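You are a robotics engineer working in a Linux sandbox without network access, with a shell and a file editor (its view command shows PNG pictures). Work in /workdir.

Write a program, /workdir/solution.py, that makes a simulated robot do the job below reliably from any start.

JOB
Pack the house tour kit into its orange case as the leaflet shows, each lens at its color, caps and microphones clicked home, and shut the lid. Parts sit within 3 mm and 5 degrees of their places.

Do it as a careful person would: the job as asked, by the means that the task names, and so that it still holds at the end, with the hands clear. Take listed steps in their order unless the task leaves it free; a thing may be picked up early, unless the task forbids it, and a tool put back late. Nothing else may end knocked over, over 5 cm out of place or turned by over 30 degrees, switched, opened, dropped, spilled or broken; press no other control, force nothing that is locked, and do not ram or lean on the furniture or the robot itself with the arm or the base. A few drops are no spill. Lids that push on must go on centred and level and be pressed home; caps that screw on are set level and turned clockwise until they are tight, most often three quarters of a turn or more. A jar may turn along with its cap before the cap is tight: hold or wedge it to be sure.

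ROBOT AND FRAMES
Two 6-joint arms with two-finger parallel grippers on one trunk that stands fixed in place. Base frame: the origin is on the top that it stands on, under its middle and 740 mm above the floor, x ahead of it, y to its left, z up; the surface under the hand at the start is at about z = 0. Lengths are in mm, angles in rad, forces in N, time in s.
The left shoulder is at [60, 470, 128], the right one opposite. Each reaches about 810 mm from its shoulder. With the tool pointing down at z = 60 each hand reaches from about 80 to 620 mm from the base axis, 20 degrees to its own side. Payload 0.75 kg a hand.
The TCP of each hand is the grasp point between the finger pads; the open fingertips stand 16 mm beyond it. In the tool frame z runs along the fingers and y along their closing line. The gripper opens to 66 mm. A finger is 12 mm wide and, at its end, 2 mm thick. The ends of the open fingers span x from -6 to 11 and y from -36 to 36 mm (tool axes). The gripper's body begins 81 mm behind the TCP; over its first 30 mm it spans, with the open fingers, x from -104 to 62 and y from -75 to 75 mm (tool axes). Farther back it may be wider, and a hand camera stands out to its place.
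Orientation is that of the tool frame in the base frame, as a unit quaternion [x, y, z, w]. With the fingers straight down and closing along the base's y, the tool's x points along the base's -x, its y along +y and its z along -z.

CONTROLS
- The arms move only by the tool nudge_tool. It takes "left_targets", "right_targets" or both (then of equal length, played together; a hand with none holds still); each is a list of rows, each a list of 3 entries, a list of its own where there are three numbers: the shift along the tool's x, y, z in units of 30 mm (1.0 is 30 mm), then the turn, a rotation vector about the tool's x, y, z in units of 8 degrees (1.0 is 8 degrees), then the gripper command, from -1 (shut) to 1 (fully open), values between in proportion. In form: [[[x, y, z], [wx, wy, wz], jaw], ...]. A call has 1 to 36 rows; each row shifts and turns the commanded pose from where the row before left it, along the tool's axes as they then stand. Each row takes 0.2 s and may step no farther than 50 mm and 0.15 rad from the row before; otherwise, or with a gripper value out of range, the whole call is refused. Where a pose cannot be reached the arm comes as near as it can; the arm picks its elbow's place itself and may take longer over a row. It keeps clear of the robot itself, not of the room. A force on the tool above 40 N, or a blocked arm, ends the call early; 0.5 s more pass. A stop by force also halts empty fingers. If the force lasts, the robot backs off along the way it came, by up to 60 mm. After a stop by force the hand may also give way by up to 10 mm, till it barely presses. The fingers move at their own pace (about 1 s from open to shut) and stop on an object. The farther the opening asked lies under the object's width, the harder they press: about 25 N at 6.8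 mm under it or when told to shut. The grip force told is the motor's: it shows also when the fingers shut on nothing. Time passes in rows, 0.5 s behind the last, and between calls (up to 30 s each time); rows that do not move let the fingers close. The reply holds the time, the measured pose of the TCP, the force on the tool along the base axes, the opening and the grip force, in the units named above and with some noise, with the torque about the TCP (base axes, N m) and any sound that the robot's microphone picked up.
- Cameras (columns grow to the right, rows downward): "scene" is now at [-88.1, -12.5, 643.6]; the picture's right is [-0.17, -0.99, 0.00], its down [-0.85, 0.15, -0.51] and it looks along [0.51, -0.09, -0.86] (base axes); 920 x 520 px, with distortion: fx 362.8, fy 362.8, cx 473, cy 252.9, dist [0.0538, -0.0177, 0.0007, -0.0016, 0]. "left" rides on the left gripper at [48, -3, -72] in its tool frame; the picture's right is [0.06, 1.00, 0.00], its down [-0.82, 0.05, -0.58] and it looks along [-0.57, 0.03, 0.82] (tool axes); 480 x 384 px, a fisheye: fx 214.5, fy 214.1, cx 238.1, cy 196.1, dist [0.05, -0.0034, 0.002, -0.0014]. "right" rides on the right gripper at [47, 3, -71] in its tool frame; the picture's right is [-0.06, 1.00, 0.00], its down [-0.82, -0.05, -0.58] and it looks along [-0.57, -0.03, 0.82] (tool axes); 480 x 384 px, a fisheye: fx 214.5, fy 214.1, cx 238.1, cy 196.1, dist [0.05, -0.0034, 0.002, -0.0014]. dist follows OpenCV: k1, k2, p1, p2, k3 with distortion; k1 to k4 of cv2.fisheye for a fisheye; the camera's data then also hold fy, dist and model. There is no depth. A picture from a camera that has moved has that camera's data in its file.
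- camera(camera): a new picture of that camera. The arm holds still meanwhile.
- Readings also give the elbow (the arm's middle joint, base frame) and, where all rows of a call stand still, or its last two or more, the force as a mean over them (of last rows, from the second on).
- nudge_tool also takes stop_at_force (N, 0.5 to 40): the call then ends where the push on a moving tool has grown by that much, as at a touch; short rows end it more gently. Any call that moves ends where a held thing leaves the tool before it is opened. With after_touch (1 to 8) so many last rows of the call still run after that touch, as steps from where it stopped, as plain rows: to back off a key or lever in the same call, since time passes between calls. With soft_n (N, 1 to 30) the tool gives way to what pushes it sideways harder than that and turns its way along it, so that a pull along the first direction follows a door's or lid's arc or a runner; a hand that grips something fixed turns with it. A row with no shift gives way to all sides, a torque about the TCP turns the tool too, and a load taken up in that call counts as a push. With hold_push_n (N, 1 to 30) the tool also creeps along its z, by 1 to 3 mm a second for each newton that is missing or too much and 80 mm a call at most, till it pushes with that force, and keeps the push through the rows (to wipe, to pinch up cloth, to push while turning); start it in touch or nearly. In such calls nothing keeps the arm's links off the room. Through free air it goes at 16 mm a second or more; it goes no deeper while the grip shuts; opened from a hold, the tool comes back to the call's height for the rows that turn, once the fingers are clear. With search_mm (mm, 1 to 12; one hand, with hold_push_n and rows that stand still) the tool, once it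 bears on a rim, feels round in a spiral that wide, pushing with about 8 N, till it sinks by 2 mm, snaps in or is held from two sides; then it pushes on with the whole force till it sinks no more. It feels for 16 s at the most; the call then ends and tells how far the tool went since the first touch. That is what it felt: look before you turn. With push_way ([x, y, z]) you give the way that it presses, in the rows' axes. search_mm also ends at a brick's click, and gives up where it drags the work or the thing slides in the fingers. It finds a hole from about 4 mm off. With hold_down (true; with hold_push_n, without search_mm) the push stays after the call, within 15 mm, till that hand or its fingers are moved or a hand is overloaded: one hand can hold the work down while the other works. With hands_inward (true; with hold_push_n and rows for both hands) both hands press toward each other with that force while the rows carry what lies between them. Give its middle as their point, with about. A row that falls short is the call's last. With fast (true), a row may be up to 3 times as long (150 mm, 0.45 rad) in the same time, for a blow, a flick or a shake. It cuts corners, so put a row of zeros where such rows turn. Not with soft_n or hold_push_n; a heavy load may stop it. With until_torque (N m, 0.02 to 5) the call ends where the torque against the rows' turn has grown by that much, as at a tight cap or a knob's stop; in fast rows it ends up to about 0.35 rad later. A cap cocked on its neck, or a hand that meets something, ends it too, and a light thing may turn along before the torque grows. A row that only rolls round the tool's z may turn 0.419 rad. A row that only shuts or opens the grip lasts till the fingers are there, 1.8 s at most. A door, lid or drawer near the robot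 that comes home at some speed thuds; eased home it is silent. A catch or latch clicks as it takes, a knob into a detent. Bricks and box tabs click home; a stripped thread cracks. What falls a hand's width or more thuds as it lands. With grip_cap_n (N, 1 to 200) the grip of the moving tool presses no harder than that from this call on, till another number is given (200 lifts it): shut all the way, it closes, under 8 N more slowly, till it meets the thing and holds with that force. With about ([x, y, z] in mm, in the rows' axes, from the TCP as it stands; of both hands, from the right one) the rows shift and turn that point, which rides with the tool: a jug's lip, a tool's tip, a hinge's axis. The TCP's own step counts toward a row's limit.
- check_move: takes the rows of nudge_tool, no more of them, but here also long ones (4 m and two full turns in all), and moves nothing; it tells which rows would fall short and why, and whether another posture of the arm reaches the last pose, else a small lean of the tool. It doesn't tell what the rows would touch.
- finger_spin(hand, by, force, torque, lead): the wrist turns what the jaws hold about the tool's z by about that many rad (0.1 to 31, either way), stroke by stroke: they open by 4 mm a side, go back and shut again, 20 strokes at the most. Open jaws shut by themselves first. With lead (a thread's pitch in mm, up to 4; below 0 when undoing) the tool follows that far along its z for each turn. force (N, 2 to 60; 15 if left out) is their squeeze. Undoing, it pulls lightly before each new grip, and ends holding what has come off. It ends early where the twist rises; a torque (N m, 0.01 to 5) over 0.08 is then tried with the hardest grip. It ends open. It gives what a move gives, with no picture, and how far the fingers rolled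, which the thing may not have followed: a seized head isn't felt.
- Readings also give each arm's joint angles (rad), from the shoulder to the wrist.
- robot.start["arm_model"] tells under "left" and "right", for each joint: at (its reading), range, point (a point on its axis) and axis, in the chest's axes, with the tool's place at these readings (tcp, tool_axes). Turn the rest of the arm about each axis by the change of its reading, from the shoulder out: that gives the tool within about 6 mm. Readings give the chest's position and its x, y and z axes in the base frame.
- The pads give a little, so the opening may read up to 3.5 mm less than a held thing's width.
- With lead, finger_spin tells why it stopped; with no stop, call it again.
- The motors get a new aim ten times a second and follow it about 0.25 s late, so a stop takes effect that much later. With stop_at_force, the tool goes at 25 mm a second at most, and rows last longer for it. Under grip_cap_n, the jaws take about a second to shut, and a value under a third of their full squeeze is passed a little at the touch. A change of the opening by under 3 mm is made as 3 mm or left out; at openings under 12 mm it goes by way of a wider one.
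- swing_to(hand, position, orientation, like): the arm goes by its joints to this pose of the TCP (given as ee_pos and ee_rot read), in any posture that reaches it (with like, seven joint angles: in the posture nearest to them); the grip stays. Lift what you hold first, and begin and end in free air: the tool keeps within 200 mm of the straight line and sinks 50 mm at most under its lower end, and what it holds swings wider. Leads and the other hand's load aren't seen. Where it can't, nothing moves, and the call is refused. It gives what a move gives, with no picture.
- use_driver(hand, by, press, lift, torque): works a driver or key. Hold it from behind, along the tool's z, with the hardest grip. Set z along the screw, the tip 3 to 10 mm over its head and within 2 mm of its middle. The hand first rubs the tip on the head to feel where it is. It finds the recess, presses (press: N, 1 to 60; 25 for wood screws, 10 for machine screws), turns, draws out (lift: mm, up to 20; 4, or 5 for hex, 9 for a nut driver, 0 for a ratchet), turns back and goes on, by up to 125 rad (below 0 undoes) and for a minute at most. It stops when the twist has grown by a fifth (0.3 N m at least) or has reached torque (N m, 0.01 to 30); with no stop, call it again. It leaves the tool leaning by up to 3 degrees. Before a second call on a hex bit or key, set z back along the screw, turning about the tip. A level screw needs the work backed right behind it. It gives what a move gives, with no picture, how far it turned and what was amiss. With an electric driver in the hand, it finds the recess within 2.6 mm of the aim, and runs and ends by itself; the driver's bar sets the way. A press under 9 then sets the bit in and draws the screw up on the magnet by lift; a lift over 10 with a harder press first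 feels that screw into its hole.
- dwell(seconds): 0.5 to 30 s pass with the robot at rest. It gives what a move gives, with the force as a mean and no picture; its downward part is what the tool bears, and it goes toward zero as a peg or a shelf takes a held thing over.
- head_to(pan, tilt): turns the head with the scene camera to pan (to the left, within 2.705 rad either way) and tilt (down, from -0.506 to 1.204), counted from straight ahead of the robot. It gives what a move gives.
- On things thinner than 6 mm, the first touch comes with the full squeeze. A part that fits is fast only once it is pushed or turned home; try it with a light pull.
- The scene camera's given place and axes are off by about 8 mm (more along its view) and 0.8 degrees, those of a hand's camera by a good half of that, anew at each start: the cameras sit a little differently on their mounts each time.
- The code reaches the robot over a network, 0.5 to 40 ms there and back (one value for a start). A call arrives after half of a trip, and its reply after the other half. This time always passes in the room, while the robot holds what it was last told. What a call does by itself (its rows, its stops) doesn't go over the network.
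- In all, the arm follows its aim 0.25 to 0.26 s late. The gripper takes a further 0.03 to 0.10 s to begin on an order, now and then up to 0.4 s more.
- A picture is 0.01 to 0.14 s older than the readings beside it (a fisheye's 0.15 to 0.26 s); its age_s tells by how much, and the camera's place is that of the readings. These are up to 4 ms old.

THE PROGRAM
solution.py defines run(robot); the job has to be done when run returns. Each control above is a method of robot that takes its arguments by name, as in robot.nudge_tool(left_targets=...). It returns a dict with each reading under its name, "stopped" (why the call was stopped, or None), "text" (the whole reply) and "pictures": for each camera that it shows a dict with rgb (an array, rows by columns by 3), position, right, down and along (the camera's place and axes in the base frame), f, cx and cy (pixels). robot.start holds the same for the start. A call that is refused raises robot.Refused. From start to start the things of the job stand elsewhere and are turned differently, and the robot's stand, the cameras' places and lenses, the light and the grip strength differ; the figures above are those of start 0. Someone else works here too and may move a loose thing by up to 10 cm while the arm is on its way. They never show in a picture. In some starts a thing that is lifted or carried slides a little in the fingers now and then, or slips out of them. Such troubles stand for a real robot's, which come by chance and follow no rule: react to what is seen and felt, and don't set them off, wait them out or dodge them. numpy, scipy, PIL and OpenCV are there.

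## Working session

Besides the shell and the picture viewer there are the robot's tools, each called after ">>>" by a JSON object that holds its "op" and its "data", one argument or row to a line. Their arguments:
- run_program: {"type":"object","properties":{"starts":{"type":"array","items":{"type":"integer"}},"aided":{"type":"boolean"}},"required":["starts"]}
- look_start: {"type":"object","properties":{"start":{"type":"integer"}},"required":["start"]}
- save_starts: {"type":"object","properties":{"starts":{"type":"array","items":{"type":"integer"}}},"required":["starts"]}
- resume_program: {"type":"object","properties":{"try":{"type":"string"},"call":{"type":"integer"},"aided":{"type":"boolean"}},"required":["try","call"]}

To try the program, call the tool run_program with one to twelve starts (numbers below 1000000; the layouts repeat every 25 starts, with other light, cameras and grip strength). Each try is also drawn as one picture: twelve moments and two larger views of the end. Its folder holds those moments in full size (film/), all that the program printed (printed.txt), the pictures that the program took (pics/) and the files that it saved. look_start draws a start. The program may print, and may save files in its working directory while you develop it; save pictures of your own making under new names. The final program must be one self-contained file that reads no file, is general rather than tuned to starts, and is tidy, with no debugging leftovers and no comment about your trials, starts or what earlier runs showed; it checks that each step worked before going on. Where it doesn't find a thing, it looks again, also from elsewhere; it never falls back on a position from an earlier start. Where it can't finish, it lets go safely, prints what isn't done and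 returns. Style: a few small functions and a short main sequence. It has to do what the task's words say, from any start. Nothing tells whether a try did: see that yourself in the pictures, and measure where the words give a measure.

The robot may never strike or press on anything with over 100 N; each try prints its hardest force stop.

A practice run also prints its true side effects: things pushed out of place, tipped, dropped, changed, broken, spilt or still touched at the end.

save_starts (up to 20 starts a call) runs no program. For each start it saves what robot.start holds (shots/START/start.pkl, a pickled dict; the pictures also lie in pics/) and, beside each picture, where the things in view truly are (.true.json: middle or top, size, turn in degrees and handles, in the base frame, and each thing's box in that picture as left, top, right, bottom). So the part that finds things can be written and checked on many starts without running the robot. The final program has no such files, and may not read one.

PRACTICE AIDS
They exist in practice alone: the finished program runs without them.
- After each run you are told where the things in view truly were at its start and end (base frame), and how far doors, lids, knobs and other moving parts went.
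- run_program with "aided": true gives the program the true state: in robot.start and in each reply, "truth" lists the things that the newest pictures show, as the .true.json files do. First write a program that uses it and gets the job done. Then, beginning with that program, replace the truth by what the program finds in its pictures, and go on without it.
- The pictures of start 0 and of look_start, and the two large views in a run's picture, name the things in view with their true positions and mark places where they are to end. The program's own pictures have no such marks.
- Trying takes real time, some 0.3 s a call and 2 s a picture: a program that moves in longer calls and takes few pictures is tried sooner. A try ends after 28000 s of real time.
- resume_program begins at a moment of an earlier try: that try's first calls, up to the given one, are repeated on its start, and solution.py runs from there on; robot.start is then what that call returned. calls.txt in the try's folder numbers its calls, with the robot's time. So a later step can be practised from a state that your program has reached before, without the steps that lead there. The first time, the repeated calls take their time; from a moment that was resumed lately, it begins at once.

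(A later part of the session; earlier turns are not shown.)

```bash
cd /workdir && cat src/80_handling* src/83_sliding* src/85_lid* src/90_main*
```

```text
# ---------------------------------------------------------------- handling the parts

# Where a part is offered to its place, try by try: in mm along the pads and across them.
OFFERS = [(0, 0), (0, 0), (1.2, 0), (-1.2, 0), (0, 1.2), (0, -1.2), (2.4, 0), (-2.4, 0)]


def examine(bench, arm, part):
    """Fix the pose of a loose part by a picture from just above it."""
    quality, pose = locate(arm.look(), part, bench.bodies([part]))
    moved, part.checked = corner_shift(part.shape, pose, part.pose), False
    if quality > 0.52:
        part.pose = pose
    say('examine', round(quality, 2), round(moved, 1), true_err(part))  #DBG
    if part.pose is not pose or moved > 12:
        raise Setback(f"the {part.name} is not where it was seen")


def check_hold(arm):
    if arm.opening < arm.held_width - 4:
        raise Setback(f"the {arm.held.name} has slipped out")


def see_case(bench, arm):
    """Correct the case's pose by a picture of a hand's camera."""
    picture, known, foam = arm.look(), bench.case.pose, bench.filled_foam
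    blockers = [bench.lid] + ([Body("held", arm.held.shape, arm.tool @ arm.hold)] if arm.held else [])
    pivot, best = shift(*origin(arm.tool)[:2], FOAM), Match(0, known)
    for reach, step, turns in ((0, 1, [0]), (9, 1.5, (-1.5, 0, 1.5)), (36, 2.5, np.arange(-12, 13, 2))):
        steps = np.arange(-reach, reach + 0.1, step)
        twists = grid(steps, steps, [0], [0], [0], np.array(turns) * DEG)
        guess = search_edges(picture, foam, known, pivot, twists, blockers)
        pose, share = fit_edges(picture, foam, level(known), pivot, (30, 30, 3, 0.005, 0.005, 0.2), blockers, guess,
                                (4, 3, 2, 2))
        say('  case', reach, round(share, 2), origin(pose) - origin(known))  #DBG
        best = best_of([best, Match(share, pose)])
        if reach and best.quality > 0.8:
            break
    if best.quality < 0.5:
        raise Setback("the case is not where it was seen")
    bench.case.pose = best.pose


def take(bench, move):
    """Pick a part up with the planned grip."""
    arm, part = move.arm, move.part
    arm.grip(move.opening)
    bench.travel(arm, arm.joints_for(shift(z=move.hover) @ part.pose @ move.grip))
    examine(bench, arm, part)
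    goal = part.pose @ move.grip
    above = min(apply(part.pose, part.shape.corners)[:, Z].max() + 7 - (goal @ AT_PINCH)[Z, 3], move.hover - 15)
    arm.home_in(shift(z=above) @ goal, PINCH, 1.2)
    arm.sink(goal[Z, 3], 7, 4.5)
    off = untwist(inverse(arm.tool @ AT_PINCH) @ goal @ AT_PINCH)
    width = arm.grip(0) if length(off[:3]) < 5 else 0
    say('grip', move.width, width, off * (1, 1, 1, 57, 57, 57))  #DBG
    if not move.width - 5 < width < max(move.width + 2, move.opening - SPREAD):
        let_go(arm, move.opening, move.hover)
        raise Setback(f"the grip missed the {part.name}")
    bench.loose.remove(part)
    arm.held, arm.held_width = part, min(width, move.width)
    arm.hold = AT_PINCH @ twist(off * (1, 0, 1, 0, 1, 0)) @ inverse(move.grip @ AT_PINCH)
    arm.rise(move.hover)
    check_hold(arm)


def let_go(arm, opening, height=HOVER):
    """Open the fingers and lift the hand."""
    arm.held = None
    arm.grip(opening)
    arm.rise(height)


def put_down(bench, arm, target):
    """Set the part in the hand on the table."""
    part, goal = arm.held, target @ inverse(arm.hold)
    bench.travel(arm, arm.joints_for(shift(z=HOVER) @ goal))
    arm.home_in(shift(z=9) @ goal, origin(arm.hold), 3.0)
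    arm.sink(goal[Z, 3] - 8, 4, 2.0)
    check_hold(arm)
    say('put down', (arm.tool @ arm.hold)[:3, 3] - origin(target))  #DBG
    part.pose = target
    bench.loose.append(part)
    let_go(arm, arm.opening + SPREAD + 3)


def set_aside(bench, arm):
    """Put the part in the hand down wherever the hand can."""
    part = arm.held
    stops, unsteadiness = table_stops(bench, part, 2)
    if part.kind.round:
        stops, unsteadiness = (stops[:, None] @ part.kind.spins).reshape(-1, 4, 4), np.repeat(unsteadiness, 24)
    costs = unsteadiness + tool_costs(bench, arm, stops @ inverse(arm.hold), arm.opening + SPREAD, (4, HOVER))
    if np.isinf(costs.min()):
        raise Setback(f"there is nowhere to put the {part.name}")
    put_down(bench, arm, stops[costs.argmin()])


def insert(bench, arm, place, seat):
    """Put the part in the hand into its place, feeling for the rim; tells whether it went all the way home."""
    def over_rim(height, along=0.0, across=0.0):
        tool = bench.case.pose @ shift(z=place.depth + height) @ seat @ inverse(arm.hold)
        return shift(*along * np.cross(tool[:3, Y], (0, 0, 1)) + across * tool[:3, Y]) @ tool

    bench.travel(arm, arm.joints_for(over_rim(30)), 20)
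    see_case(bench, arm)
    for offer in OFFERS:
        if tool_costs(bench, arm, over_rim(0)[None], arm.opening, (0, 18))[0] == np.inf:
            break
        arm.slide(over_rim(17, *offer))
        check_hold(arm)
        see_case(bench, arm)
        arm.home_in(over_rim(5, *offer), origin(arm.hold), 0.5)
        say('OFFER', offer, rel(bench.case.pose, arm.tool @ arm.hold, seat) - (0, 0, place.depth, 0, 0, 0), true_rel(arm, seat))  #DBG
        clicks, bottom = arm.clicks, over_rim(-place.depth)[Z, 3]
        arm.sink(bottom - 4, 6)
        if arm.clicks > clicks or arm.tool[Z, 3] - bottom < place.depth / 2 - 0.5:
            say('IN', rel(bench.case.pose, arm.tool @ arm.hold, seat) - (0, 0, place.depth, 0, 0, 0), true_rel(arm, seat))  #DBG
            if arm.clicks == clicks and (place.clicks or arm.tool[Z, 3] - bottom > 1.5):
                arm.sink(bottom - 8, 18 if place.clicks else 9)
            left, snapped = arm.tool[Z, 3] - bottom, arm.clicks > clicks
            say('BOTTOM', round(left, 1), snapped, true_rel(arm, seat))  #DBG
            check_hold(arm)
            let_go(arm, arm.held_width + SPREAD)
            return snapped if place.clicks else left < 3
        say('MISSED', rel(bench.case.pose, arm.tool @ arm.hold, seat) - (0, 0, place.depth, 0, 0, 0), true_rel(arm, seat))  #DBG
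        arm.rise(over_rim(17)[Z, 3] - arm.tool[Z, 3])
    raise Setback(f"the {place.kind.name} does not go in")


def press(bench, spot, force, start):
    """Press on a spot of the case's frame with the shut fingertips, from so high above it.

    Tells whether they came down to it, or something clicked.
    """
    tools = shift(*origin(bench.case.pose @ spot)) @ leaning_hands((0, 10, 20, 30, 40)) @ inverse(AT_PINCH)
    costs = np.array([tool_costs(bench, arm, tools, 0, (8, HOVER)) for arm in bench.arms])
    if np.isinf(costs.min()):
        raise Setback("no hand can get at the spot to be pressed")
    which, best = np.unravel_index(costs.argmin(), costs.shape)
    arm, goal = bench.arms[which], inverse(bench.case.pose) @ tools[best]
    bench.travel(arm, arm.joints_for(shift(z=HOVER) @ bench.case.pose @ goal), 20)
    if bench.lid_angle:
        see_case(bench, arm)
    arm.grip(0)
    goal, clicks = bench.case.pose @ goal, arm.clicks
    arm.home_in(shift(z=start) @ goal, PINCH, 1.2)
    arm.sink(goal[Z, 3] - 10, force, 3.5)
    down = arm.clicks > clicks or arm.tool[Z, 3] < goal[Z, 3] + 4.5
    say('PRESSED', arm.tool[Z, 3] - goal[Z, 3], arm.clicks > clicks)  #DBG
    arm.rise(HOVER)
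    return down


def press_home(bench, place):
    if not press(bench, seat_of(place, place.kind.size[Z]), 30 if place.clicks else 8, place.depth / 2 + 7):
        raise Setback(f"the {place.kind.name} does not go home")


def sits_in(bench, arm, place):
    """Whether a picture of a hand's camera shows a part in a place."""
    picture, seat = arm.look(), bench.case.pose @ seat_of(place)
    pose, share = fit_edges(picture, place.kind.shape, seat, seat, (1, 1, 2, 0.01, 0.01, 0.01),
                            [bench.case, bench.lid, *bench.packed], reaches=(4, 3, 2))
    say('SITS', round(share, 2), origin(inverse(seat) @ pose), true_rel(arm, seat_of(place), Part(place.kind, 1, seat)))  #DBG
    return share > 0.4
# ---------------------------------------------------------------- making room by sliding the case

CASE_BALLS = np.pad(np.vstack([solid.edges[::7, :3] for solid in OPEN_CASE.solids[:2]]), ((0, 0), (0, 1)))
# Where the case is pinched, and how wide it is there: by the light, or else by the foam in front of its pocket.
BY_LIGHT, BY_FOAM = (shift(22, 8, 42), 22.0), (shift(5, -17, FOAM - 12), 28.0)
EASY, TIGHT, HOPELESS = 5.0, 11.0, 40.0                 # costs of a grip


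def hardship(bench, task):
    """What the best grip costs to pick a loose part up, to put one into a place, or to shut the lid."""
    if task is LID:
        costs = lid_sweep(bench, np.linspace(LID_OPEN, 3 * DEG, 6))[0] / 2
    elif isinstance(task, Part):
        costs = picking_costs(bench, task)[0] + task.kind.awkwardness
    else:
        costs = placing_costs(bench, Part(task.kind, 1, None), task)[0] + task.kind.awkwardness
    return min(costs.min(), HOPELESS)


def free_ways(bench):
    """Rows of poses along which the case can slide without touching anything, the shortest first."""
    steps = np.arange(-150, 151, 25)
    ends = grid(steps, steps, np.arange(-45, 46, 15) * DEG)
    others = Obstacles([*FIXED, bench.leaflet, bench.wall, *bench.loose], -np.inf)
    for end in sorted(ends, key=lambda end: length(end * (1, 1, 120))):
        x, y, yaw = np.linspace(0, end, 10).T
        way = bench.case.pose @ shift(x, y) @ turn(Z, yaw)
        gaps = others.gaps(way, CASE_BALLS).min(1)
        if gaps.min() >= min(gaps[0] - 1, 10):
            yield length(end * (1, 1, 120)), way


def case_handle(bench, way):
    """The arm, its pose in the case's frame and the width it pinches to slide the case along a way; or None."""
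    spot, width = BY_LIGHT if any(place.kind is LIGHT for place in bench.filled) else BY_FOAM
    lean, spin = grid(range(-45, 46, 15), (0, 180)).T * DEG
    hands = spot @ turn(Y, lean) @ turn(Z, spin) @ DOWN @ inverse(AT_PINCH)
    heights = (FOAM + 8 - spot[Z, 3], HOVER)
    costs = np.max([[tool_costs(bench.imagined(pose, LID_OPEN), arm, pose @ hands, width + 10, heights)
                     for arm in bench.arms] for pose in way[::3]], 0)
    if costs.min() < 2 * TIGHT:
        which, best = np.unravel_index(costs.argmin(), costs.shape)
        return bench.arms[which], hands[best], width


def slide_case(bench, way, arm, hand, width):
    """Pinch the case, and slide it along a way."""
    motion = inverse(way[0]) @ np.vstack([way[1:], way[-1:], way[-1:]])
    arm.grip(width + 10)
    bench.travel(arm, arm.joints_for(shift(z=HOVER) @ bench.case.pose @ hand), 20)
    see_case(bench, arm)
    goal = bench.case.pose @ hand
    arm.home_in(shift(z=18) @ goal, PINCH, 1.0)
    arm.sink(goal[Z, 3], 7, 4.0)
    sag = arm.sag.copy()
    try:
        if arm.tool[Z, 3] > goal[Z, 3] + 4 or not width - 6 < arm.grip(0) < width + 3:
            raise Setback("the grip missed the case")
        for pose in bench.case.pose @ motion:
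            arm.follow([arm_joints(arm.sign, pose @ hand)], 8.0, rest=0)
            say('  slide', origin(arm.tool) - origin(pose @ hand), arm.opening, np.array(bench.robot.last[arm.side + '_wrist_force']))  #DBG
    finally:
        arm.sag = sag
        arm.follow([arm.joints])
        bench.case.pose = level(arm.tool @ inverse(hand))
        let_go(arm, width + 10)
    see_case(bench, arm)
    say('slid', untwist(inverse(way[-1]) @ bench.case.pose) * (1, 1, 1, 57, 57, 57))  #DBG


def roomier_spot(bench, tasks):
    """The arguments of slide_case that ease these tasks and hinder no other; None without need or way."""
    needs = [hardship(bench, task) for task in tasks]
    if max(needs) < TIGHT:
        return None
    others = [task for task in (*bench.empty, *bench.loose, LID) if task not in tasks]
    allowed = [0] * len(tasks) + [max(hardship(bench, task), EASY) for task in others]
    best, plan = sum(needs) - 3, None
    for distance, way in free_ways(bench):
        cost, moved = distance / 120, bench.imagined(way[-1], LID_OPEN)
        for task, allowance in zip((*tasks, *others), allowed):
            if cost < best:
                cost += max(hardship(moved, task) - allowance, 0)
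        if cost < best and (handle := case_handle(bench, way)):
            best, plan = cost, (way, *handle)
    return plan


def make_room(bench, *tasks):
    """Slide the case if these tasks are hard where it stands, and easier elsewhere."""
    if plan := roomier_spot(bench, tasks):
        say('SLIDE', untwist(inverse(plan[0][0]) @ plan[0][-1]) * (1, 1, 1, 57, 57, 57), plan[1].side, plan[3])  #DBG
        slide_case(bench, *plan)
# ---------------------------------------------------------------- the lid

TAB = shift(0, -194, 20)                # in the lid's frame; the fingers pinch it from both ends
TAB_PIVOT = shift(3.5, 0, 11)           # the point of the tool frame that stays on the tab
LID_FRONT = (0, -70, FOAM + 28)         # where the shut lid is pressed, in the case's frame


def lid_sweep(bench, angles):
    """The cost, the arm and its tool's poses that best carry the tab through the lid's angles, leaning evenly."""
    leans = np.arange(-75, 76, 7.5) * DEG
    first, last, spin = grid(leans, leans, np.array([90, -90]) * DEG).T
    hands = bench.case.pose @ turn(X, np.linspace(first, last, len(angles))) @ turn(Z, spin) @ DOWN
    hands[..., :3, 3] = origin(lid_pose(bench.case.pose, angles) @ TAB)[:, None]
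    tools, costs = hands @ inverse(TAB_PIVOT), np.zeros((2, len(spin)))
    for (angle, poses), (arm, cost) in itertools.product(zip(angles, tools), list(zip(bench.arms, costs))):
        heights, free = (0, 30) if angle in angles[[0, -1]] else (0,), np.isfinite(cost)
        then = bench.imagined(bench.case.pose, angle)
        cost[free] = np.maximum(cost[free], tool_costs(then, arm, poses[free], OPEN, heights))
    costs += 2 * abs(last - first + angles[-1] - angles[0])
    which, best = np.unravel_index(costs.argmin(), costs.shape)
    return costs.min(), bench.arms[which], tools[:, best]


def pinch_tab(bench, arm, tool):
    """Pinch the open lid's tab with the tool at about this pose; gives how far off the tab was."""
    arm.grip(OPEN)
    bench.travel(arm, arm.joints_for(shift(z=30) @ tool))
    lid = bench.lid.pose
    seen, share = fit_edges(arm.look(), LID, lid, lid @ TAB, (4, 4, 4, 0.01, 0.01, 0.01), reaches=(8, 6, 4, 3, 2))
    off = (origin(seen @ TAB) - origin(lid @ TAB)) * (share > 0.35)
    say('lid', share, off)  #DBG
    arm.home_in(shift(*off + (0, 0, 10)) @ tool, origin(TAB_PIVOT), 1.5)
    arm.sink(tool[Z, 3] + off[Z], 6, 4.0)
    if arm.tool[Z, 3] > tool[Z, 3] + off[Z] + 5 or not 55 < arm.grip(0) < 62:
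        let_go(arm, OPEN, 30)
        raise Setback("the grip missed the lid's tab")
    return off


def lower_lid(bench):
    """Ease the lid down by its tab, as far as a hand can follow it."""
    for lowest in (3, 10, 17, 25, 35, 50, 70):
        angles = np.linspace(LID_OPEN, lowest * DEG, 22)
        cost, arm, tools = lid_sweep(bench, angles)
        if np.isfinite(cost):
            break
    else:
        raise Setback("no hand can swing the lid")
    say('lowest', lowest, cost, arm.side)  #DBG
    tools = shift(*np.outer(pinch_tab(bench, arm, tools[0]), angles / LID_OPEN)) @ tools
    clicks = arm.clicks
    try:
        for stretch in np.array_split(tools[1:], 3):
            arm.follow(arm_joints(arm.sign, stretch), 10.0, rest=1)
            bench.lid_angle = 0.0       # from here on it falls shut if it is let go
            say('lid', origin(arm.tool) - origin(stretch[-1]), arm.opening)  #DBG
        if lowest == 3 and arm.clicks == clicks:
            arm.sink(tools[-1, Z, 3] - 22, 14)
        say('lid end', origin(inverse(bench.case.pose) @ arm.tool @ TAB_PIVOT), arm.opening)  #DBG
    finally:
        let_go(arm, OPEN, 30)


def shut_lid(bench, clicks):
    """Lower the lid if it stands open, and press it until one more than so many clicks have been heard."""
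    if bench.lid_angle:
        make_room(bench, LID)
        lower_lid(bench)
    if bench.clicks == clicks:
        press(bench, shift(*LID_FRONT), 25, 14)
    if bench.clicks == clicks:
        raise Setback("the lid does not click shut")
# ---------------------------------------------------------------- the job

def recover(bench):
    """After a setback: park the arms, look over the table, and put down what the hands hold."""
    for arm in bench.arms:
        if arm.held and arm.grip(0) < arm.held_width - 4:
            bench.lost, arm.held = Part(arm.held.kind, 0, arm.tool @ arm.hold), None
        if effort(arm.joints, PARKED) > 90:
            arm.shunned.append(arm.joints)
            with contextlib.suppress(Setback):
                arm.rise(30)
            bench.park(arm)
            arm.reset_aim()
    if bench.scene_camera is not None:
        survey(bench, bench.lost and bench.lost.kind)
    for arm in bench.arms:
        if arm.held:
            set_aside(bench, arm)


def persist(bench, step, *arguments, tries=8):
    """Do a step, again after each setback."""
    for attempt in range(tries):
        try:
            if attempt:
                recover(bench)
            return step(bench, *arguments)
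        except (Setback, bench.robot.Refused) as setback:
            reason = str(setback)
            print(f"Setback: {reason}.")
    raise Failure(reason)


def pack(bench, place):
    """Bring a part to its place, changing the grip or the hand on the table where that is needed."""
    for _ in range(5):
        part = find(bench, place.kind)
        bench.letdowns.append(copy.copy(part))
        make_room(bench, part, place)
        move = next_move(bench, part, place)
        say('MOVE', place.kind.name, move.arm.side, move.width, 'packs' if move.packs else 'via' if move.hover == HOVER else 'FETCH', round(lean_of(move.part.pose @ move.grip) / DEG), bench.robot.t)  #DBG
        take(bench, move)
        bench.letdowns, bench.eyes = [], []
        if move.packs:
            break
        put_down(bench, move.arm, move.target)
        part.checked = move.hover == HOVER
    else:
        raise Setback(f"the {place.kind.name} was only moved about")
    home = insert(bench, move.arm, place, move.target)
    if not sits_in(bench, move.arm, place):
        raise Setback(f"the {place.kind.name} does not sit in its place")
    bench.filled.append(place)
    if not home:
        persist(bench, press_home, place, tries=3)


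def withdraw(bench):
    """Put down what the hands hold, and park the arms."""
    if any(arm.held for arm in bench.arms):
        recover(bench)
    for arm in bench.arms:
        bench.park(arm)


def run(robot):
    bench = Bench(robot)
    try:
        persist(bench, get_ready, tries=3)
        for place in PLACES:
            if place.clicks and not any(other.x == place.x or (other.kind is CHARGER and place.kind is MIC) for other in bench.filled): continue  #DBG
            try: persist(bench, pack, place); continue  #DBG
            except Failure as failure: print('FAILED', place.kind.name, failure); persist(bench, withdraw); continue  #DBG
            persist(bench, pack, place)
        persist(bench, shut_lid, bench.clicks, tries=4)
        persist(bench, withdraw)
    except Failure as failure:
        left = [place.kind.name for place in bench.empty]
        print(f"Not done: {failure}. The lid is not shut; still to be packed: {', '.join(left) or 'nothing'}.")
        with contextlib.suppress(Failure):
            persist(bench, withdraw, tries=2)
```

```bash
cd /workdir && cat dev/stray.py; echo ------; cat dev/d5.py; echo -----; cat build.py; echo ----; cat dev/hooks.py; echo ----; cat dev/x9.py; echo; cat dev/ed.py
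```

```text
class NewEdges:
    """The edges in a picture that the known bodies do not account for, in twelve directions."""

    def __init__(self, picture, known):
        self.picture = picture
        soft = cv2.GaussianBlur(np.log(picture.rgb + 20), (0, 0), P['blur'])
        soft_x, soft_y = cv2.Sobel(soft, -1, 1, 0), cv2.Sobel(soft, -1, 0, 1)
        across = np.array([np.sqrt(length(soft_x * np.cos(angle) + soft_y * np.sin(angle)).clip(0, P['cap']))
                           for angle in np.arange(12, dtype=np.float32) * 15 * DEG])
        usual = np.zeros_like(across)
        for body in known:
            pixels, normals = picture.across(*visible_outline(picture, body.shape, body.pose, [b for b in known if b is not body]))
            for pixel, normal, way in zip(pixels, normals, self.ways(normals)):
                ends = np.int32(np.rint(pixel + np.outer((-2, 2), (normal[Y], -normal[X]))))
                for near in (-1, 0, 1):
                    cv2.line(usual[(way + near) % 12], *ends.tolist(), 1, P['wide'])
        self.evidence = (across - np.roll(across, 6, 0) - P['base']) * (1 - usual) * (1 - picture.blind)
        self.evidence = np.array([cv2.GaussianBlur(each, (0, 0), P['after']) for each in self.evidence])

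    @staticmethod
    def ways(normals):
        return np.rint(np.arctan2(normals[:, Y], normals[:, X]) / (15 * DEG)).astype(int) % 12

    def support(self, shape, pose, moves, count):
        """How well the edges bear out a shape at a pose, after each of some small moves."""
        points, along = shape.outline(origin(inverse(pose) @ self.picture.pose))
        every = 1 + len(points) // count
        points, along = apply(pose, points[::every]), rotate(pose, along[::every])
        ways = self.ways(self.picture.across(points, along)[1])
        column, row = np.moveaxis(np.rint(self.picture.project(apply(moves, points))).astype(int), -1, 0)
        height, width = self.picture.blind.shape
        return self.evidence[ways, row.clip(0, height - 1), column.clip(0, width - 1)].sum(-1) * every


def best_twist(views, kind, pose, twists, count):
    pivot = shift(*apply(pose, kind.centre[None])[0])
    moves = pivot @ twists @ inverse(pivot)
    support = sum(view.support(kind.shape, pose, moves, count) for view in views)
    return Match(support.max(), moves[support.argmax()] @ pose)


def home_on_edges(views, kind, poses, freedom):
    scatter = np.vstack([np.zeros(6), np.random.default_rng(0).uniform(-1, 1, (P['n'], 6))]) * freedom
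    for count, keep, spread in P['stages']:
        twists = twist(scatter * np.repeat(spread, (2, 1, 3)))
        matches = sorted((best_twist(views, kind, pose, twists, count) for pose in poses), key=lambda match: -match.quality)
        poses = [match.pose for match in matches[:keep]]
    return matches[0]


def find_stray(views, kind, spots):
    spots = shift(*np.transpose(spots), FOAM)[:, None]
    flat = np.vstack([poses_at(kind, rest, np.zeros(2)) for rest in kind.rests])
    tilted = twist(np.c_[np.zeros((P['tilted'], 3)), Rotation.random(P['tilted'], 0).as_rotvec()])
    tilted = np.vstack([flat, shift(z=kind.size.min() / 2) @ tilted @ shift(*-kind.middle)])
    a = home_on_edges(views, kind, (spots @ flat).reshape(-1, 4, 4), (1, 1, 0, 0, 0, 1))
    b = home_on_edges(views, kind, (spots @ tilted).reshape(-1, 4, 4), 1)
    global RATIO; RATIO = a.quality / b.quality
    return [best_of([a, Match(b.quality * P['prior'], b.pose)])]
P = dict(prior=0.85, blur=1.0, cap=1.0, wide=4, base=0.1, after=0.8, n=600, tilted=100, stages=((40, 200, (30, 14, 0)), (80, 100, (4, 12, 0.15)), (80, 40, (3, 4, 0.2)), (80, 20, (2, 3, 0.1)), (80, 10, (1, 2, 0.05)), (80, 1, (1, 1, 0.03))))
------
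exec(open('/workdir/dev/d1.py').read()); exec(open('/workdir/dev/stray.py').read())
from multiprocessing import Pool; __name__='__main__'
def prep(d):
    out=[]
    for l in d['pics']:
        b=bench_at(l); a=arm_of(l); a.held=None; a.look=lambda p=pic_of(l):p; p=a.look()
        try: see_case(b,a)
        except Setback: continue
        C=[t for t in l['truth'] if t['name']=='orange kit case']; C=truth_pose(C[0]) if C else b.case.pose
        clutter=[Body('c',Shape(Prism(circle(length(KN[x['name']].shape.high-KN[x['name']].shape.low)*.9),-KN[x['name']].size.max()/2,KN[x['name']].size.max()/2,None)),b.case.pose@inverse(C)@shift(*x['truth']['centre'])) for x in d['prev'] if length(np.subtract(x['truth']['centre'],d['truth']['centre']))>45 and (x['name']==d['name'] or KN[x['name']].round==KN[d['name']].round)]
        if clutter: p.blind=p.covered(clutter,0)
        back=inverse(b.case.pose); p.pose=back@p.pose
        out.append((p,[PLACES.index(f) for f in b.filled],[(x.name,back@x.pose) for x in b.loose],apply(inverse(C),np.array([d['truth']['centre']],float))[0]))
    return dict(name=d['name'],tag=f"{d['run'][-3:]} {d['n']}",views=out,tilt=d['truth']['tilt'])
if not os.path.exists('/tmp/strays.pkl'):
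    D=[prep(d) for d in drops() if d['pics'] and d['truth']['foot_top_z'][0]>5]
    for d in D: d['views']=[(v[0].__dict__,)+v[1:] for v in d['views']]
    pickle.dump(D,open('/tmp/strays.pkl','wb'))
D=pickle.load(open('/tmp/strays.pkl','rb'))
def views_of(d,hide=None):
    V=[]
    for pd,filled,loose,c in d['views']:
        p=Picture.__new__(Picture); p.__dict__.update(pd); p.blind=p.covered([hide],4) if hide else p.blind; b=Bench.__new__(Bench); b.filled=[PLACES[i] for i in filled]
        V.append(NewEdges(p,[Body('f',b.filled_foam,np.eye(4)),Body('l',LID,lid_pose(np.eye(4),LID_OPEN))]+[Body(n,KN[n].shape,T) for n,T in loose]))
    return V
def one(i):
    d=D[i]; V=views_of(d)
    if len(V)<2: return None
    c=d['views'][0][3]; t0=time.time(); k=KN[d['name']]
    M=find_stray(V,k,[s for s in grid(np.arange(-110,111,55),(-55,0,55)) if length(s-c[:2])<RAD])
    m=M[0]; e=apply(m.pose,k.centre[None])[0]-c; n=sum(v.picture.sees(apply(m.pose,k.shape.outline(origin(inverse(m.pose)@v.picture.pose))[0])).sum() for v in V)
    ratio=RATIO; full=sum(len(k.shape.outline(origin(inverse(m.pose)@v.picture.pose))[0]) for v in V); neg=''
    if os.environ.get('NEG'):
        W=views_of(d,Body('x',k.shape,m.pose)); w=find_stray(W,k,[s for s in grid(np.arange(-110,111,55),(-55,0,55)) if length(s-c[:2])<RAD+30])[0]; neg=f" NEG {w.quality:.0f} {w.quality/sum(len(k.shape.outline(origin(inverse(w.pose)@v.picture.pose))[0]) for v in W):.2f}"
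    im=np.hstack([cv2.resize(overlay(v.picture,[visible_outline(v.picture,k.shape,m.pose,[])[0]],s=1.5,crop=(c,75),gamma=.7),(300,300)) for v in V]).copy(); cv2.putText(im,f"{i} {m.quality:.0f}",(3,14),0,.5,(255,255,0),2)
    return f"{i} {d['name'][:7]} q{m.quality:.0f} {m.quality/full:.2f} r{ratio:.2f}{neg} err {e.round().astype(int)} tilt {np.arccos(m.pose[2,2])/DEG:.0f}/{d['tilt']}"+(' BAD' if length(e)>6 else ''),im
RAD=float(os.environ.get('RAD',70)); P.update(eval('dict('+os.environ.get('P','')+')'))
if len(sys.argv)>1:
    with Pool(2) as pool: R=[r for r in pool.map(one,eval(sys.argv[1]),1) if r]
    print('\n'.join(r[0] for r in R if 'BAD' in r[0] or os.environ.get('ALL'))); print(sum('BAD' in r[0] for r in R),'bad of',len(R)); show([r[1] for r in R if 'BAD' in r[0] or os.environ.get("ALL")],3)
-----
import sys,glob
s='\n\n'.join(open(f).read() for f in sorted(glob.glob('/workdir/src/*.py')))
if len(sys.argv)==1: s=''.join(l for l in s.splitlines(True) if '#DBG' not in l)
for f in sys.argv[1:]: s+='\n\n'+open('/workdir/dev/'+f+'.py').read()
open('/workdir/solution.py','w').write(s); compile(s,'solution.py','exec'); print(len(s.splitlines()),'lines')
----

# ---------------------------------------------------------------- dev hooks
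import pickle, time, traceback, sys
np.set_printoptions(precision=2, suppress=True, linewidth=200)
LOG = []
class Tap:
    def __init__(s, robot):
        s.r = robot; s.start = robot.start; s.Refused = robot.Refused; s.n = 0; s.truth = robot.start.get('truth'); s.t = 0; s.last = None
    def __getattr__(s, name):
        f = getattr(s.r, name)
        def call(**k):
            t0 = time.time(); d = f(**k); s.n += 1; s.last = d
            if d.get('truth'): s.truth = d['truth']
            if name == 'camera' and k['camera'] == 'scene':
                shot = d['pictures']['scene']; LOG.append(dict(kind='scene', n=s.n, png=cv2.imencode('.png', np.asarray(shot['rgb']))[1], shot={k: v for k, v in shot.items() if k != 'rgb'}, truth=d.get('truth')))
            if s.n % 100 == 0: dump()
            s.t = d.get('t', s.t)
            LOG.append(dict(kind='call', n=s.n, name=name, real=time.time() - t0, args={a: (len(b) if 'targets' in a else b) for a, b in k.items()}, reply={a: b for a, b in d.items() if a != 'pictures'}))
            return d
        return call
_look = Arm.look
def look(arm):
    p = _look(arm); shot = arm.robot.last['pictures'][arm.side]; p.n = arm.robot.n
    LOG.append(dict(kind='pic', n=p.n, png=cv2.imencode('.png', np.asarray(shot['rgb']))[1], side=arm.side, shot={k: v for k, v in shot.items() if k != 'rgb'}, pose=p.pose, tool=arm.tool, readings=arm.readings, offsets=arm.offsets, mount=arm.mount, opening=arm.opening, tag=sys._getframe(1).f_code.co_name, held=arm.held and arm.held.name, hold=arm.hold, grasp=arm.hold, state=state(), truth=arm.robot.last.get('truth')))
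    return p
Arm.look = look
BENCH = []
_init = Bench.__init__
def _binit(b, robot): _init(b, robot); BENCH[:] = [b]
Bench.__init__ = _binit
def state():
    b = BENCH[0]; return dict(case=b.case.pose, leaflet=b.leaflet.pose, wall=b.wall.pose, lid=b.lid_angle, loose=[(p.name, p.quality, p.pose, p.checked) for p in b.loose], filled=[PLACES.index(p) for p in b.filled], scene=b.scene_camera)
def dump(): pickle.dump(LOG, open('log.pkl', 'wb'))
def truth_pose(t):
    return shift(*t['centre'][:2]) @ turn(Z, t['yaw'] * DEG)
TKINDS = {'blue lens': BLUE_LENS, 'green lens': GREEN_LENS, 'red lens': RED_LENS, 'microphone charger': CHARGER, 'camera battery': BATTERY, 'video light': LIGHT, 'tour camera': CAMERA, 'folded tripod': TRIPOD, 'lens cap': CAP, 'clip microphone': MIC}
def part_pose(t):
    T = truth_pose(t); k = TKINDS[t['name']]; c = {'folded tripod': (14.5, 0, 0), 'tour camera': (0, -4.5, 0)}.get(t['name'], (0, 0, 0))
    if t['tilt'] > 45: return T @ turn(Z, 180 * DEG) @ k.rests[1]
    return T @ shift(-c[0], -c[1], t['foot_top_z'][0])
def from_truth(bench, things):
    bench.leaflet.pose = shift(400, 330) @ turn(Z, -90 * DEG); bench.doubt[:] = 0
    for i, t in enumerate(things):
        if t['name'] == 'orange kit case': bench.case.pose = truth_pose(t)
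        elif t['name'] == 'leaflet': bench.leaflet.pose = truth_pose(t) @ shift(0, -96)
        elif t['name'] in TKINDS: bench.loose.append(Part(TKINDS[t['name']], 1, part_pose(t)))
def say(*a):
    line = f'[{CUR[0].n if CUR else 0}] ' + ' '.join(str(np.round(x, 1) if isinstance(x, np.ndarray) else round(float(x), 2) if isinstance(x, (float, np.floating)) else x) for x in a)
    if CUR: open('say.txt', 'a').write(line + '\n')
    elif VERBOSE: print(line)
def true_err(part):
    T = [t for t in (CUR[0].truth if CUR and CUR[0].truth else []) if t['name'] in TKINDS]
    if not T: return ''
    t = min(T, key=lambda t: length(np.array(t['centre']) - part.centre)); d = part.centre - t['centre']; m = 360 / len(part.kind.spins); D = part.pose @ inverse(part_pose(t))
    return f"E{'' if TKINDS[t['name']] is part.kind else '!' + t['name']} {d[0]:.0f} {d[1]:.0f} {d[2]:.0f} y{0 if part.kind.round else (np.arctan2(D[1, 0], D[0, 0]) / DEG + m / 2) % m - m / 2:.0f}" + (' TILT' if D[2, 2] < .9 else '')
CUR = []; VERBOSE = 0
def rel(case_pose, pose, seat):
    D = inverse(case_pose) @ pose; return np.r_[origin(D) - origin(seat), untwist(D @ inverse(seat))[3:] / DEG]
def true_rel(arm, seat, part=None):
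    part = part or arm.held; T = arm.robot.last.get('truth') or []; c = [t for t in T if t['name'] == 'orange kit case']; ps = [t for t in T if TKINDS.get(t['name']) is part.kind]
    if not c or not ps: return 'T?'
    C = truth_pose(c[0]); t = min(ps, key=lambda t: length(apply(inverse(C), np.array([t['centre']]))[0] - origin(seat) - (0, 0, 20)))
    d = apply(inverse(C), np.array([t['centre']]))[0] - apply(seat, part.kind.centre[None])[0]; m = 360 / len(part.kind.spins)
    return f"T {d[0]:.1f} {d[1]:.1f} z{t['foot_top_z'][0] - seat[2, 3]:.1f} yaw {0 if part.kind.round else (t['yaw'] - c[0]['yaw'] + m / 2) % m - m / 2:.0f} tilt {t['tilt']}"
def extra(text): return ' | '.join(l for l in text.split('\n') if not l.startswith(('t:', 'left_', 'right_', 'chest', 'head', 'left joints', 'right joints')))
_send = Arm.send
def send(arm, rows, **o):
    aim = arm.aim.copy(); r = _send(arm, rows, **o); LOG.append(dict(kind='aim', n=arm.robot.n, side=arm.side, aim=aim, q=arm.readings.copy(), off=arm.offsets)); return r
Arm.send = send
_run = run
def run(robot):
    global print
    robot = Tap(robot); CUR.append(robot); t0 = time.time(); real = print
    def print(*a, **k): say('PRINT', *a); real(*a, **k)
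    try: _run(robot)
    except Exception: say(traceback.format_exc()); real(traceback.format_exc()[-400:])
    real(robot.n, 'calls', round(robot.t), 's', round(time.time() - t0), 'real', round(time.process_time()), 'cpu'); dump()
----
def drop(bench, place, rng, on_case):
    part = find(bench, place.kind); move = next_move(bench, part, place); take(bench, move); arm = move.arm; bench.eyes = []; bench.letdowns = []
    base = shift(*-origin(arm.tool @ arm.hold)) @ arm.tool; base = shift(*-apply(base @ arm.hold, part.kind.centre[None])[0]) @ base
    n = 400
    if on_case: spots = apply(bench.case.pose, np.c_[rng.uniform(-120, 120, n), rng.uniform(-75, 65, n), rng.uniform(95, 135, n)])
    else: spots = np.c_[free_spots(bench, part, 1)[rng.integers(0, 2, n)], rng.uniform(60, 130, n)]
    lean = rng.choice([0, 0, 20, 45]) if on_case else rng.choice([30, 60])
    tools = shift(*spots.T) @ turn(Z, rng.uniform(0, 6.3, n)) @ turn(X, rng.uniform(.7, 1, n) * lean * DEG) @ turn(Z, rng.uniform(0, 6.3, n)) @ base
    ok = np.flatnonzero(tool_costs(bench, arm, tools, OPEN, (-15, 0, 20)) < 9)
    if not len(ok): raise Setback('nowhere to drop')
    bench.travel(arm, arm.joints_for(tools[ok[0]])); arm.held = None; arm.grip(OPEN); arm.rise(20); p = bench.overview()
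    T = [t for t in bench.robot.truth if TKINDS.get(t['name']) is part.kind and not any(length(np.array(t['centre']) - b.centre) < 20 for b in bench.loose)]
    t = min(T, key=lambda t: length((np.array(t['centre']) - spots[ok[0]])[:2])) if T else dict(centre=spots[ok[0]] * (1, 1, 0) + (0, 0, 50), foot_top_z=(0, 80), tilt=None)
    c = np.array(t['centre'], float); say('DROPPED', part.name, on_case, lean, 'moved', round(length((c - spots[ok[0]])[:2])), apply(inverse(bench.case.pose), c[None])[0], t['foot_top_z'], t['tilt'])
    LOG.append(dict(kind='drop', n=bench.robot.n, name=part.name, on_case=on_case, at=spots[ok[0]], truth=t, pose=tools[ok[0]] @ arm.hold))
    try:
        for k in range(2):
            spot = np.r_[c[:2] + rng.uniform(-25, 25, 2) * on_case * (k == 0), max(c[2], 12)]
            look_at(bench, spot, np.eye(3)[Z])
    finally:
        FIXED.append(Body('clutter', Shape(Prism(circle(length(part.kind.shape.high - part.kind.shape.low)), 0, t['foot_top_z'][1], None)), shift(*c[:2])))
def _run(robot):
    bench = Bench(robot); persist(bench, get_ready, tries=3); rng = np.random.default_rng(int(abs(bench.case.pose[0, 3]) * 1000))
    order = list(rng.permutation([0, 1, 2, 3, 5, 6, 7, 11])); packs = order[:2]
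    drops = [i for i in [order[2], order[3], 8, 12, 4, 9, 2 if 2 in order[4:] else order[4]]]; rng.shuffle(drops)
    for i in packs:
        with contextlib.suppress(Failure): persist(bench, pack, PLACES[i], tries=2)
    for k, i in enumerate(drops):
        with contextlib.suppress(Failure): persist(bench, drop, PLACES[i], rng, k % 3 != 1 if i in (2, 3, 4, 8, 9) else k != 3, tries=1)
        if any(a.held for a in bench.arms):
            with contextlib.suppress(Setback): recover(bench)
    withdraw(bench)

def sub(f,a,b,n=1):
    import glob
    f=glob.glob('/workdir/src/'+f+'*')[0] if '/' not in f else f
    s=open(f).read(); assert s.count(a)>=1,(f,a); assert n==0 or s.count(a)==n,(f,a,s.count(a)); open(f,'w').write(s.replace(a,b))
def cut(f,a,b,new):
    import glob
    f=glob.glob('/workdir/src/'+f+'*')[0] if '/' not in f else f
    s=open(f).read(); i=s.index(a); j=len(s) if b is None else s.index(b,i+1); open(f,'w').write(s[:i]+new+s[j:])
```

```bash
cd /workdir && cp -r src /tmp/src_028 && cat dev/plantest.py; echo ----; cat dev/f1.py | head -30; echo ----; cat dev/all.py dev/lib.py | head -70; echo ---; cat dev/d1.py; echo; grep -h SITS runs/02[68]*/*/say.txt 2>/dev/null | awk '{print $3}' | sort -n | head -8 | tr '\n' ' '; ls runs | tail -3; ls runs/028* | head -5
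```

```text
exec(open('/workdir/dev/all.py').read())
def jitter(b,rng):
    for p in b.loose:
        others=Obstacles(b.bodies([p]),-np.inf); B=np.pad(p.shape.edges[::3,:3],((0,0),(0,1)))
        for _ in range(50):
            c=shift(*p.centre[:2]); T=shift(*rng.uniform(-70,70,2))@c@turn(Z,rng.uniform(0,6.3))@inverse(c)@p.pose; q=apply(T,p.kind.centre[None])[0][:2]
            if others.gaps(T[None],B).min()>14 and 108<length(q)<605 and q[0]>-40 and length(abs(q)-(0,470)-(60,0))>123 and abs(q[1])<480: p.pose=T; break
def test(n):
    b=bench_of(n%25); out=''; t0=time.time()
    if n>=25: jitter(b,np.random.default_rng(n))
    for a in b.arms: a.readings=PARKED.copy()
    for pl in PLACES:
        ps=[p for p in b.loose if p.kind is pl.kind]
        if ps:
            p=ps[0]; o_=' '+p.name[:3]+str(p.centre[:2].round().astype(int))+':'; odd=False
            try:
                for k in range(5):
                    h=max(hardship(b,p),hardship(b,pl)); plan=roomier_spot(b,(p,pl))
                    if plan:
                        d=untwist(inverse(b.case.pose)@plan[0][-1]); b.case.pose=plan[0][-1]; [setattr(a,'readings',PARKED.copy()) for a in b.arms]; plan[1].readings=plan[1].joints_for(shift(z=HOVER)@b.case.pose@plan[2]); o_+=f'SLIDE({d[0]:.0f},{d[1]:.0f},{d[5]/DEG:.0f} {plan[1].side[0]}{plan[3]:.0f} h{h:.0f}>{hardship(b,p):.0f},{hardship(b,pl):.0f})'; odd=True
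                    elif h>11: o_+=f'h{h:.0f}'; odd=True
                    m=next_move(b,p,pl); end=b.case.pose@m.target if m.packs else m.target; a=m.arm; T=p.pose@m.grip
                    o_+=f'{a.side[0].upper()}{lean_of(T)/DEG:.0f}>{lean_of(end@m.grip)/DEG:.0f}'
                    if m.hover<HOVER: o_+=f'FETCH(roll {np.arcsin(abs(T[Z,Y]))/DEG:.0f} op {m.opening:.0f} room {b.obstacles(a).room(a,a.joints_for(T[None]),np.array([m.opening]))[0]:.1f})'; odd=True
                    if k>2: odd=True
                    a.opening=m.opening
                    for T,held in ((shift(z=m.hover)@p.pose@m.grip,None),(shift(z=HOVER if not m.packs else pl.depth+30)@end@m.grip,p)):
                        a.held=held; a.hold=inverse(m.grip); o=b.arms[a is b.arms[0]]; o.readings=PARKED.copy(); g=a.joints_for(T)
                        try: find_way(a,g,b.obstacles(a,[held]),20)
                        except Setback: o_+='(NOWAY)'; odd=True
                        a.readings=g
                    a.held=None; p.pose=end
                    if m.packs: break
                else: o_+='FAIL loops'
            except Setback as e: o_+='FAIL '+str(e); odd=True
            b.loose.remove(p); out+=o_*odd
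        b.filled.append(pl)
    low=next((l for l in (3,10,17,25,35,50,70) if np.isfinite(lid_sweep(b,np.linspace(LID_OPEN,l*DEG,22))[0])),'FAIL'); out+=f' lidh {hardship(b,LID):.0f}'
    print(n,out,'' if low==3 else f'lid {low}',round(time.time()-t0),'s',flush=True)
if __name__=='__main__':
    import multiprocessing; cv2.setNumThreads(1)
    with multiprocessing.Pool(2) as P: P.map(test,eval(sys.argv[1]),1)
----
exec(open('/workdir/dev/all.py').read())
KN={k.name:k for k in KINDS}
def bench_at(l):
    b=Bench.__new__(Bench); s=l['state']; b.case,b.leaflet,b.wall=Body('case',CASE,s['case']),Body('leaflet',LEAFLET,s['leaflet']),Body('wall',WALL,s['wall']); b.lid_angle=s['lid']; b.loose=[]
    for n,q,p,c in s['loose']: b.loose.append(Part(KN[n],q,p)); b.loose[-1].checked=c
    b.filled=[PLACES[i] for i in s['filled']]; return b
if __name__=='__main__':
    l=[l for l in load(sys.argv[1]) if l['kind']=='pic' and l['n']==int(sys.argv[2])][0]; b=bench_at(l); p=pic_of(l)
    T=[t for t in l['truth'] if t['name']=='video light'][0]; tp=part_pose(T)
    part=min(b.loose,key=lambda q:length(q.centre-T['centre'])); print(part.name,part.quality,part.centre,T); b.loose.remove(part)
    c=Colours(p,b.bodies(),5).within_table()
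    for k in (LIGHT,TRIPOD): print(k.name,[round(float(m.quality),2) for m in c.match(k.shape,poses_at(k,k.rests[0],np.array(T['centre'])),30,2.5)[:3]])
    print(c.refine(LIGHT.shape,tp,9,1.5).quality, c.blobs())
    show([overlay(p,[visible_outline(p,LIGHT.shape,tp,[])[0]],s=1.5),overlay(p,[],s=1.5)*0+cv2.resize(np.dstack([length(c.excess)*600*c.open]*3),None,fx=1.5,fy=1.5)[::-1,::-1]],2)
----
exec(open('/workdir/dev/lib.py').read()); exec(open('/workdir/dev/hooks.py').read())
LAY=pickle.load(open('/workdir/dev/layouts.pkl','rb'))
LF=pickle.load(open('/workdir/dev/leaflets.pkl','rb')) if os.path.exists('/workdir/dev/leaflets.pkl') else {}
class R: pass
def bench_of(n):
    r=R(); r.start=pickle.load(open(f'/workdir/shots/{n}/start.pkl','rb')); b=Bench(r); from_truth(b,list(LAY[n%25].values()))
    if n%25 in LF: b.wall.pose=shift(12)@LF[n%25][1]
    if n%25 in LF and not any(t['name']=='leaflet' for t in LAY[n%25].values()): b.leaflet.pose=LF[n%25][0]
    return b
COL=dict(table=(0,90,0),dark=(110,110,110),white=(255,255,255),yellow=(255,255,0),teal=(0,180,180),blue=(50,80,255),green=(80,255,80),red=(255,0,0),cyan=(255,0,255),orange=(255,128,0))
def cmap(c): 
    L=np.array([c.like[k] for k in COL]); return np.array(list(COL.values()))[L.argmax(0)]*L.max(0)[...,None]*(.4+.6*c.open[...,None])
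def start_picture(n):
    b=bench_of(n); p=Picture(b.robot.start['pictures']['scene'])
    for a in b.arms:
        u,f,t=arm_frames(a.sign,a.joints)
        for T,B in ((u,np.vstack([UPPER_ARM,[(0,0,60,50),(0,0,120,50),(60,0,300,55)]])),(f,FOREARM),(t,HAND),(t@shift(y=33),FINGER),(t@shift(y=-33),FINGER*(1,-1,1,1))):
            for c,r in zip(apply(T,B[:,:3]),B[:,3]):
                if dot(c-p.eye,p.pose[:3,2])>60: cv2.circle(p.blind,tuple(p.project(c).astype(int).tolist()),int((r+10)*p.focus[0]/dot(c-p.eye,p.pose[:3,2])*1.15),1,-1)
    return b,p
yaw=lambda T:np.arctan2(T[1,0],T[0,0])/DEG
wrap=lambda a,m=360:(a+m/2)%m-m/2
Arm.look=_look; Arm.send=_send
import pickle,glob,sys,time,json,os
exec(''.join(open(f).read()+'\n\n' for f in sorted(glob.glob('/workdir/src/*.py'))))
np.set_printoptions(precision=2,suppress=True,linewidth=200)
def overlay(pic,sets,s=2,crop=None,gamma=1,rot=True):
    im=cv2.resize((255*(np.clip(pic.rgb,0,255)/255)**gamma).astype(np.uint8),None,fx=s,fy=s,interpolation=cv2.INTER_CUBIC)
    for P,col in zip(sets,[(0,255,255),(255,0,255),(255,255,0),(255,0,0),(0,0,255)]*9):
        if len(P):
            for p in (pic.project(P)+.5)*s-.5:
                if abs(p).max()<1e4: cv2.circle(im,(int(p[0]*16),int(p[1]*16)),9,col,-1,cv2.LINE_AA,4)
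    if crop is not None:
        c,r=crop; c=(pic.project(np.array(c,float))*s).astype(int); r=int(r*s); im=cv2.copyMakeBorder(im,2*r,2*r,2*r,2*r,0); c=np.clip(c,-r,np.array(im.shape[1::-1])-3*r); im=im[c[1]+r:c[1]+3*r,c[0]+r:c[0]+3*r]
    return im[::-1,::-1] if pic.fisheye and rot else im
def show(ims,cols=3,out='/workdir/v/a.png'):
    h=max(i.shape[0] for i in ims); w=max(i.shape[1] for i in ims); W=np.zeros((h*((len(ims)+cols-1)//cols),w*cols,3),np.uint8)
    for k,i in enumerate(ims):
        if i.ndim==2: i=np.dstack([i]*3)
        W[k//cols*h:k//cols*h+i.shape[0],k%cols*w:k%cols*w+i.shape[1]]=np.clip(i,0,255)
    cv2.imwrite(out,W[...,::-1])
from PIL import Image
def load(run):
    run=glob.glob(f'/workdir/runs/{run}*')[0]; L=pickle.load(open(run+'/log.pkl','rb'))
    for l in L: l['run']=run
    return [l for l in L if l['kind']!='pic' or 'png' in l or os.path.exists(f"{run}/pics/{l['n']:03d}_{l['side']}.png")]
class _R:
    def camera(s,camera): return {'pictures':{camera:s.c}}
def arm_of(l):
    a=Arm.__new__(Arm); a.robot=_R(); a.side=l['side']; a.sign=1 if a.side=='right' else -1
    for k in ('readings','offsets','mount','opening'): setattr(a,k,l[k])
    a.robot.c=dict(l['shot'],rgb=cv2.imdecode(l['png'],1) if 'png' in l else np.array(Image.open(f"{l['run']}/pics/{l['n']:03d}_{l['side']}.png").convert('RGB'))); return a
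def pic_of(l): return arm_of(l).look()
---
# drops.py: list of drop cases with pictures
__name__='x'
exec(open('/workdir/dev/f1.py').read())
def drops():
    out=[]
    for run in sorted(glob.glob('/workdir/runs/027*')):
        r=os.path.basename(run); L=load(r); prev=[]
        for i,l in enumerate(L):
            if l['kind']=='drop':
                nxt=[x['n'] for x in L[i+1:] if x['kind']=='drop'][:1]+[1e9]
                pics=[x for x in L[i:] if x['kind']=='pic' and x['tag']=='look_at' and x['n']<l['n']+14][:2]
                scenes=[x for x in L[:i] if x['kind']=='scene']
                out.append(dict(l,run=r,pics=pics,scenes=scenes,prev=list(prev))); prev.append(l)
    return out

028_start215
028_start217
028_start219
runs/028_start200:
calls.txt
film
film.png
log.pkl
```

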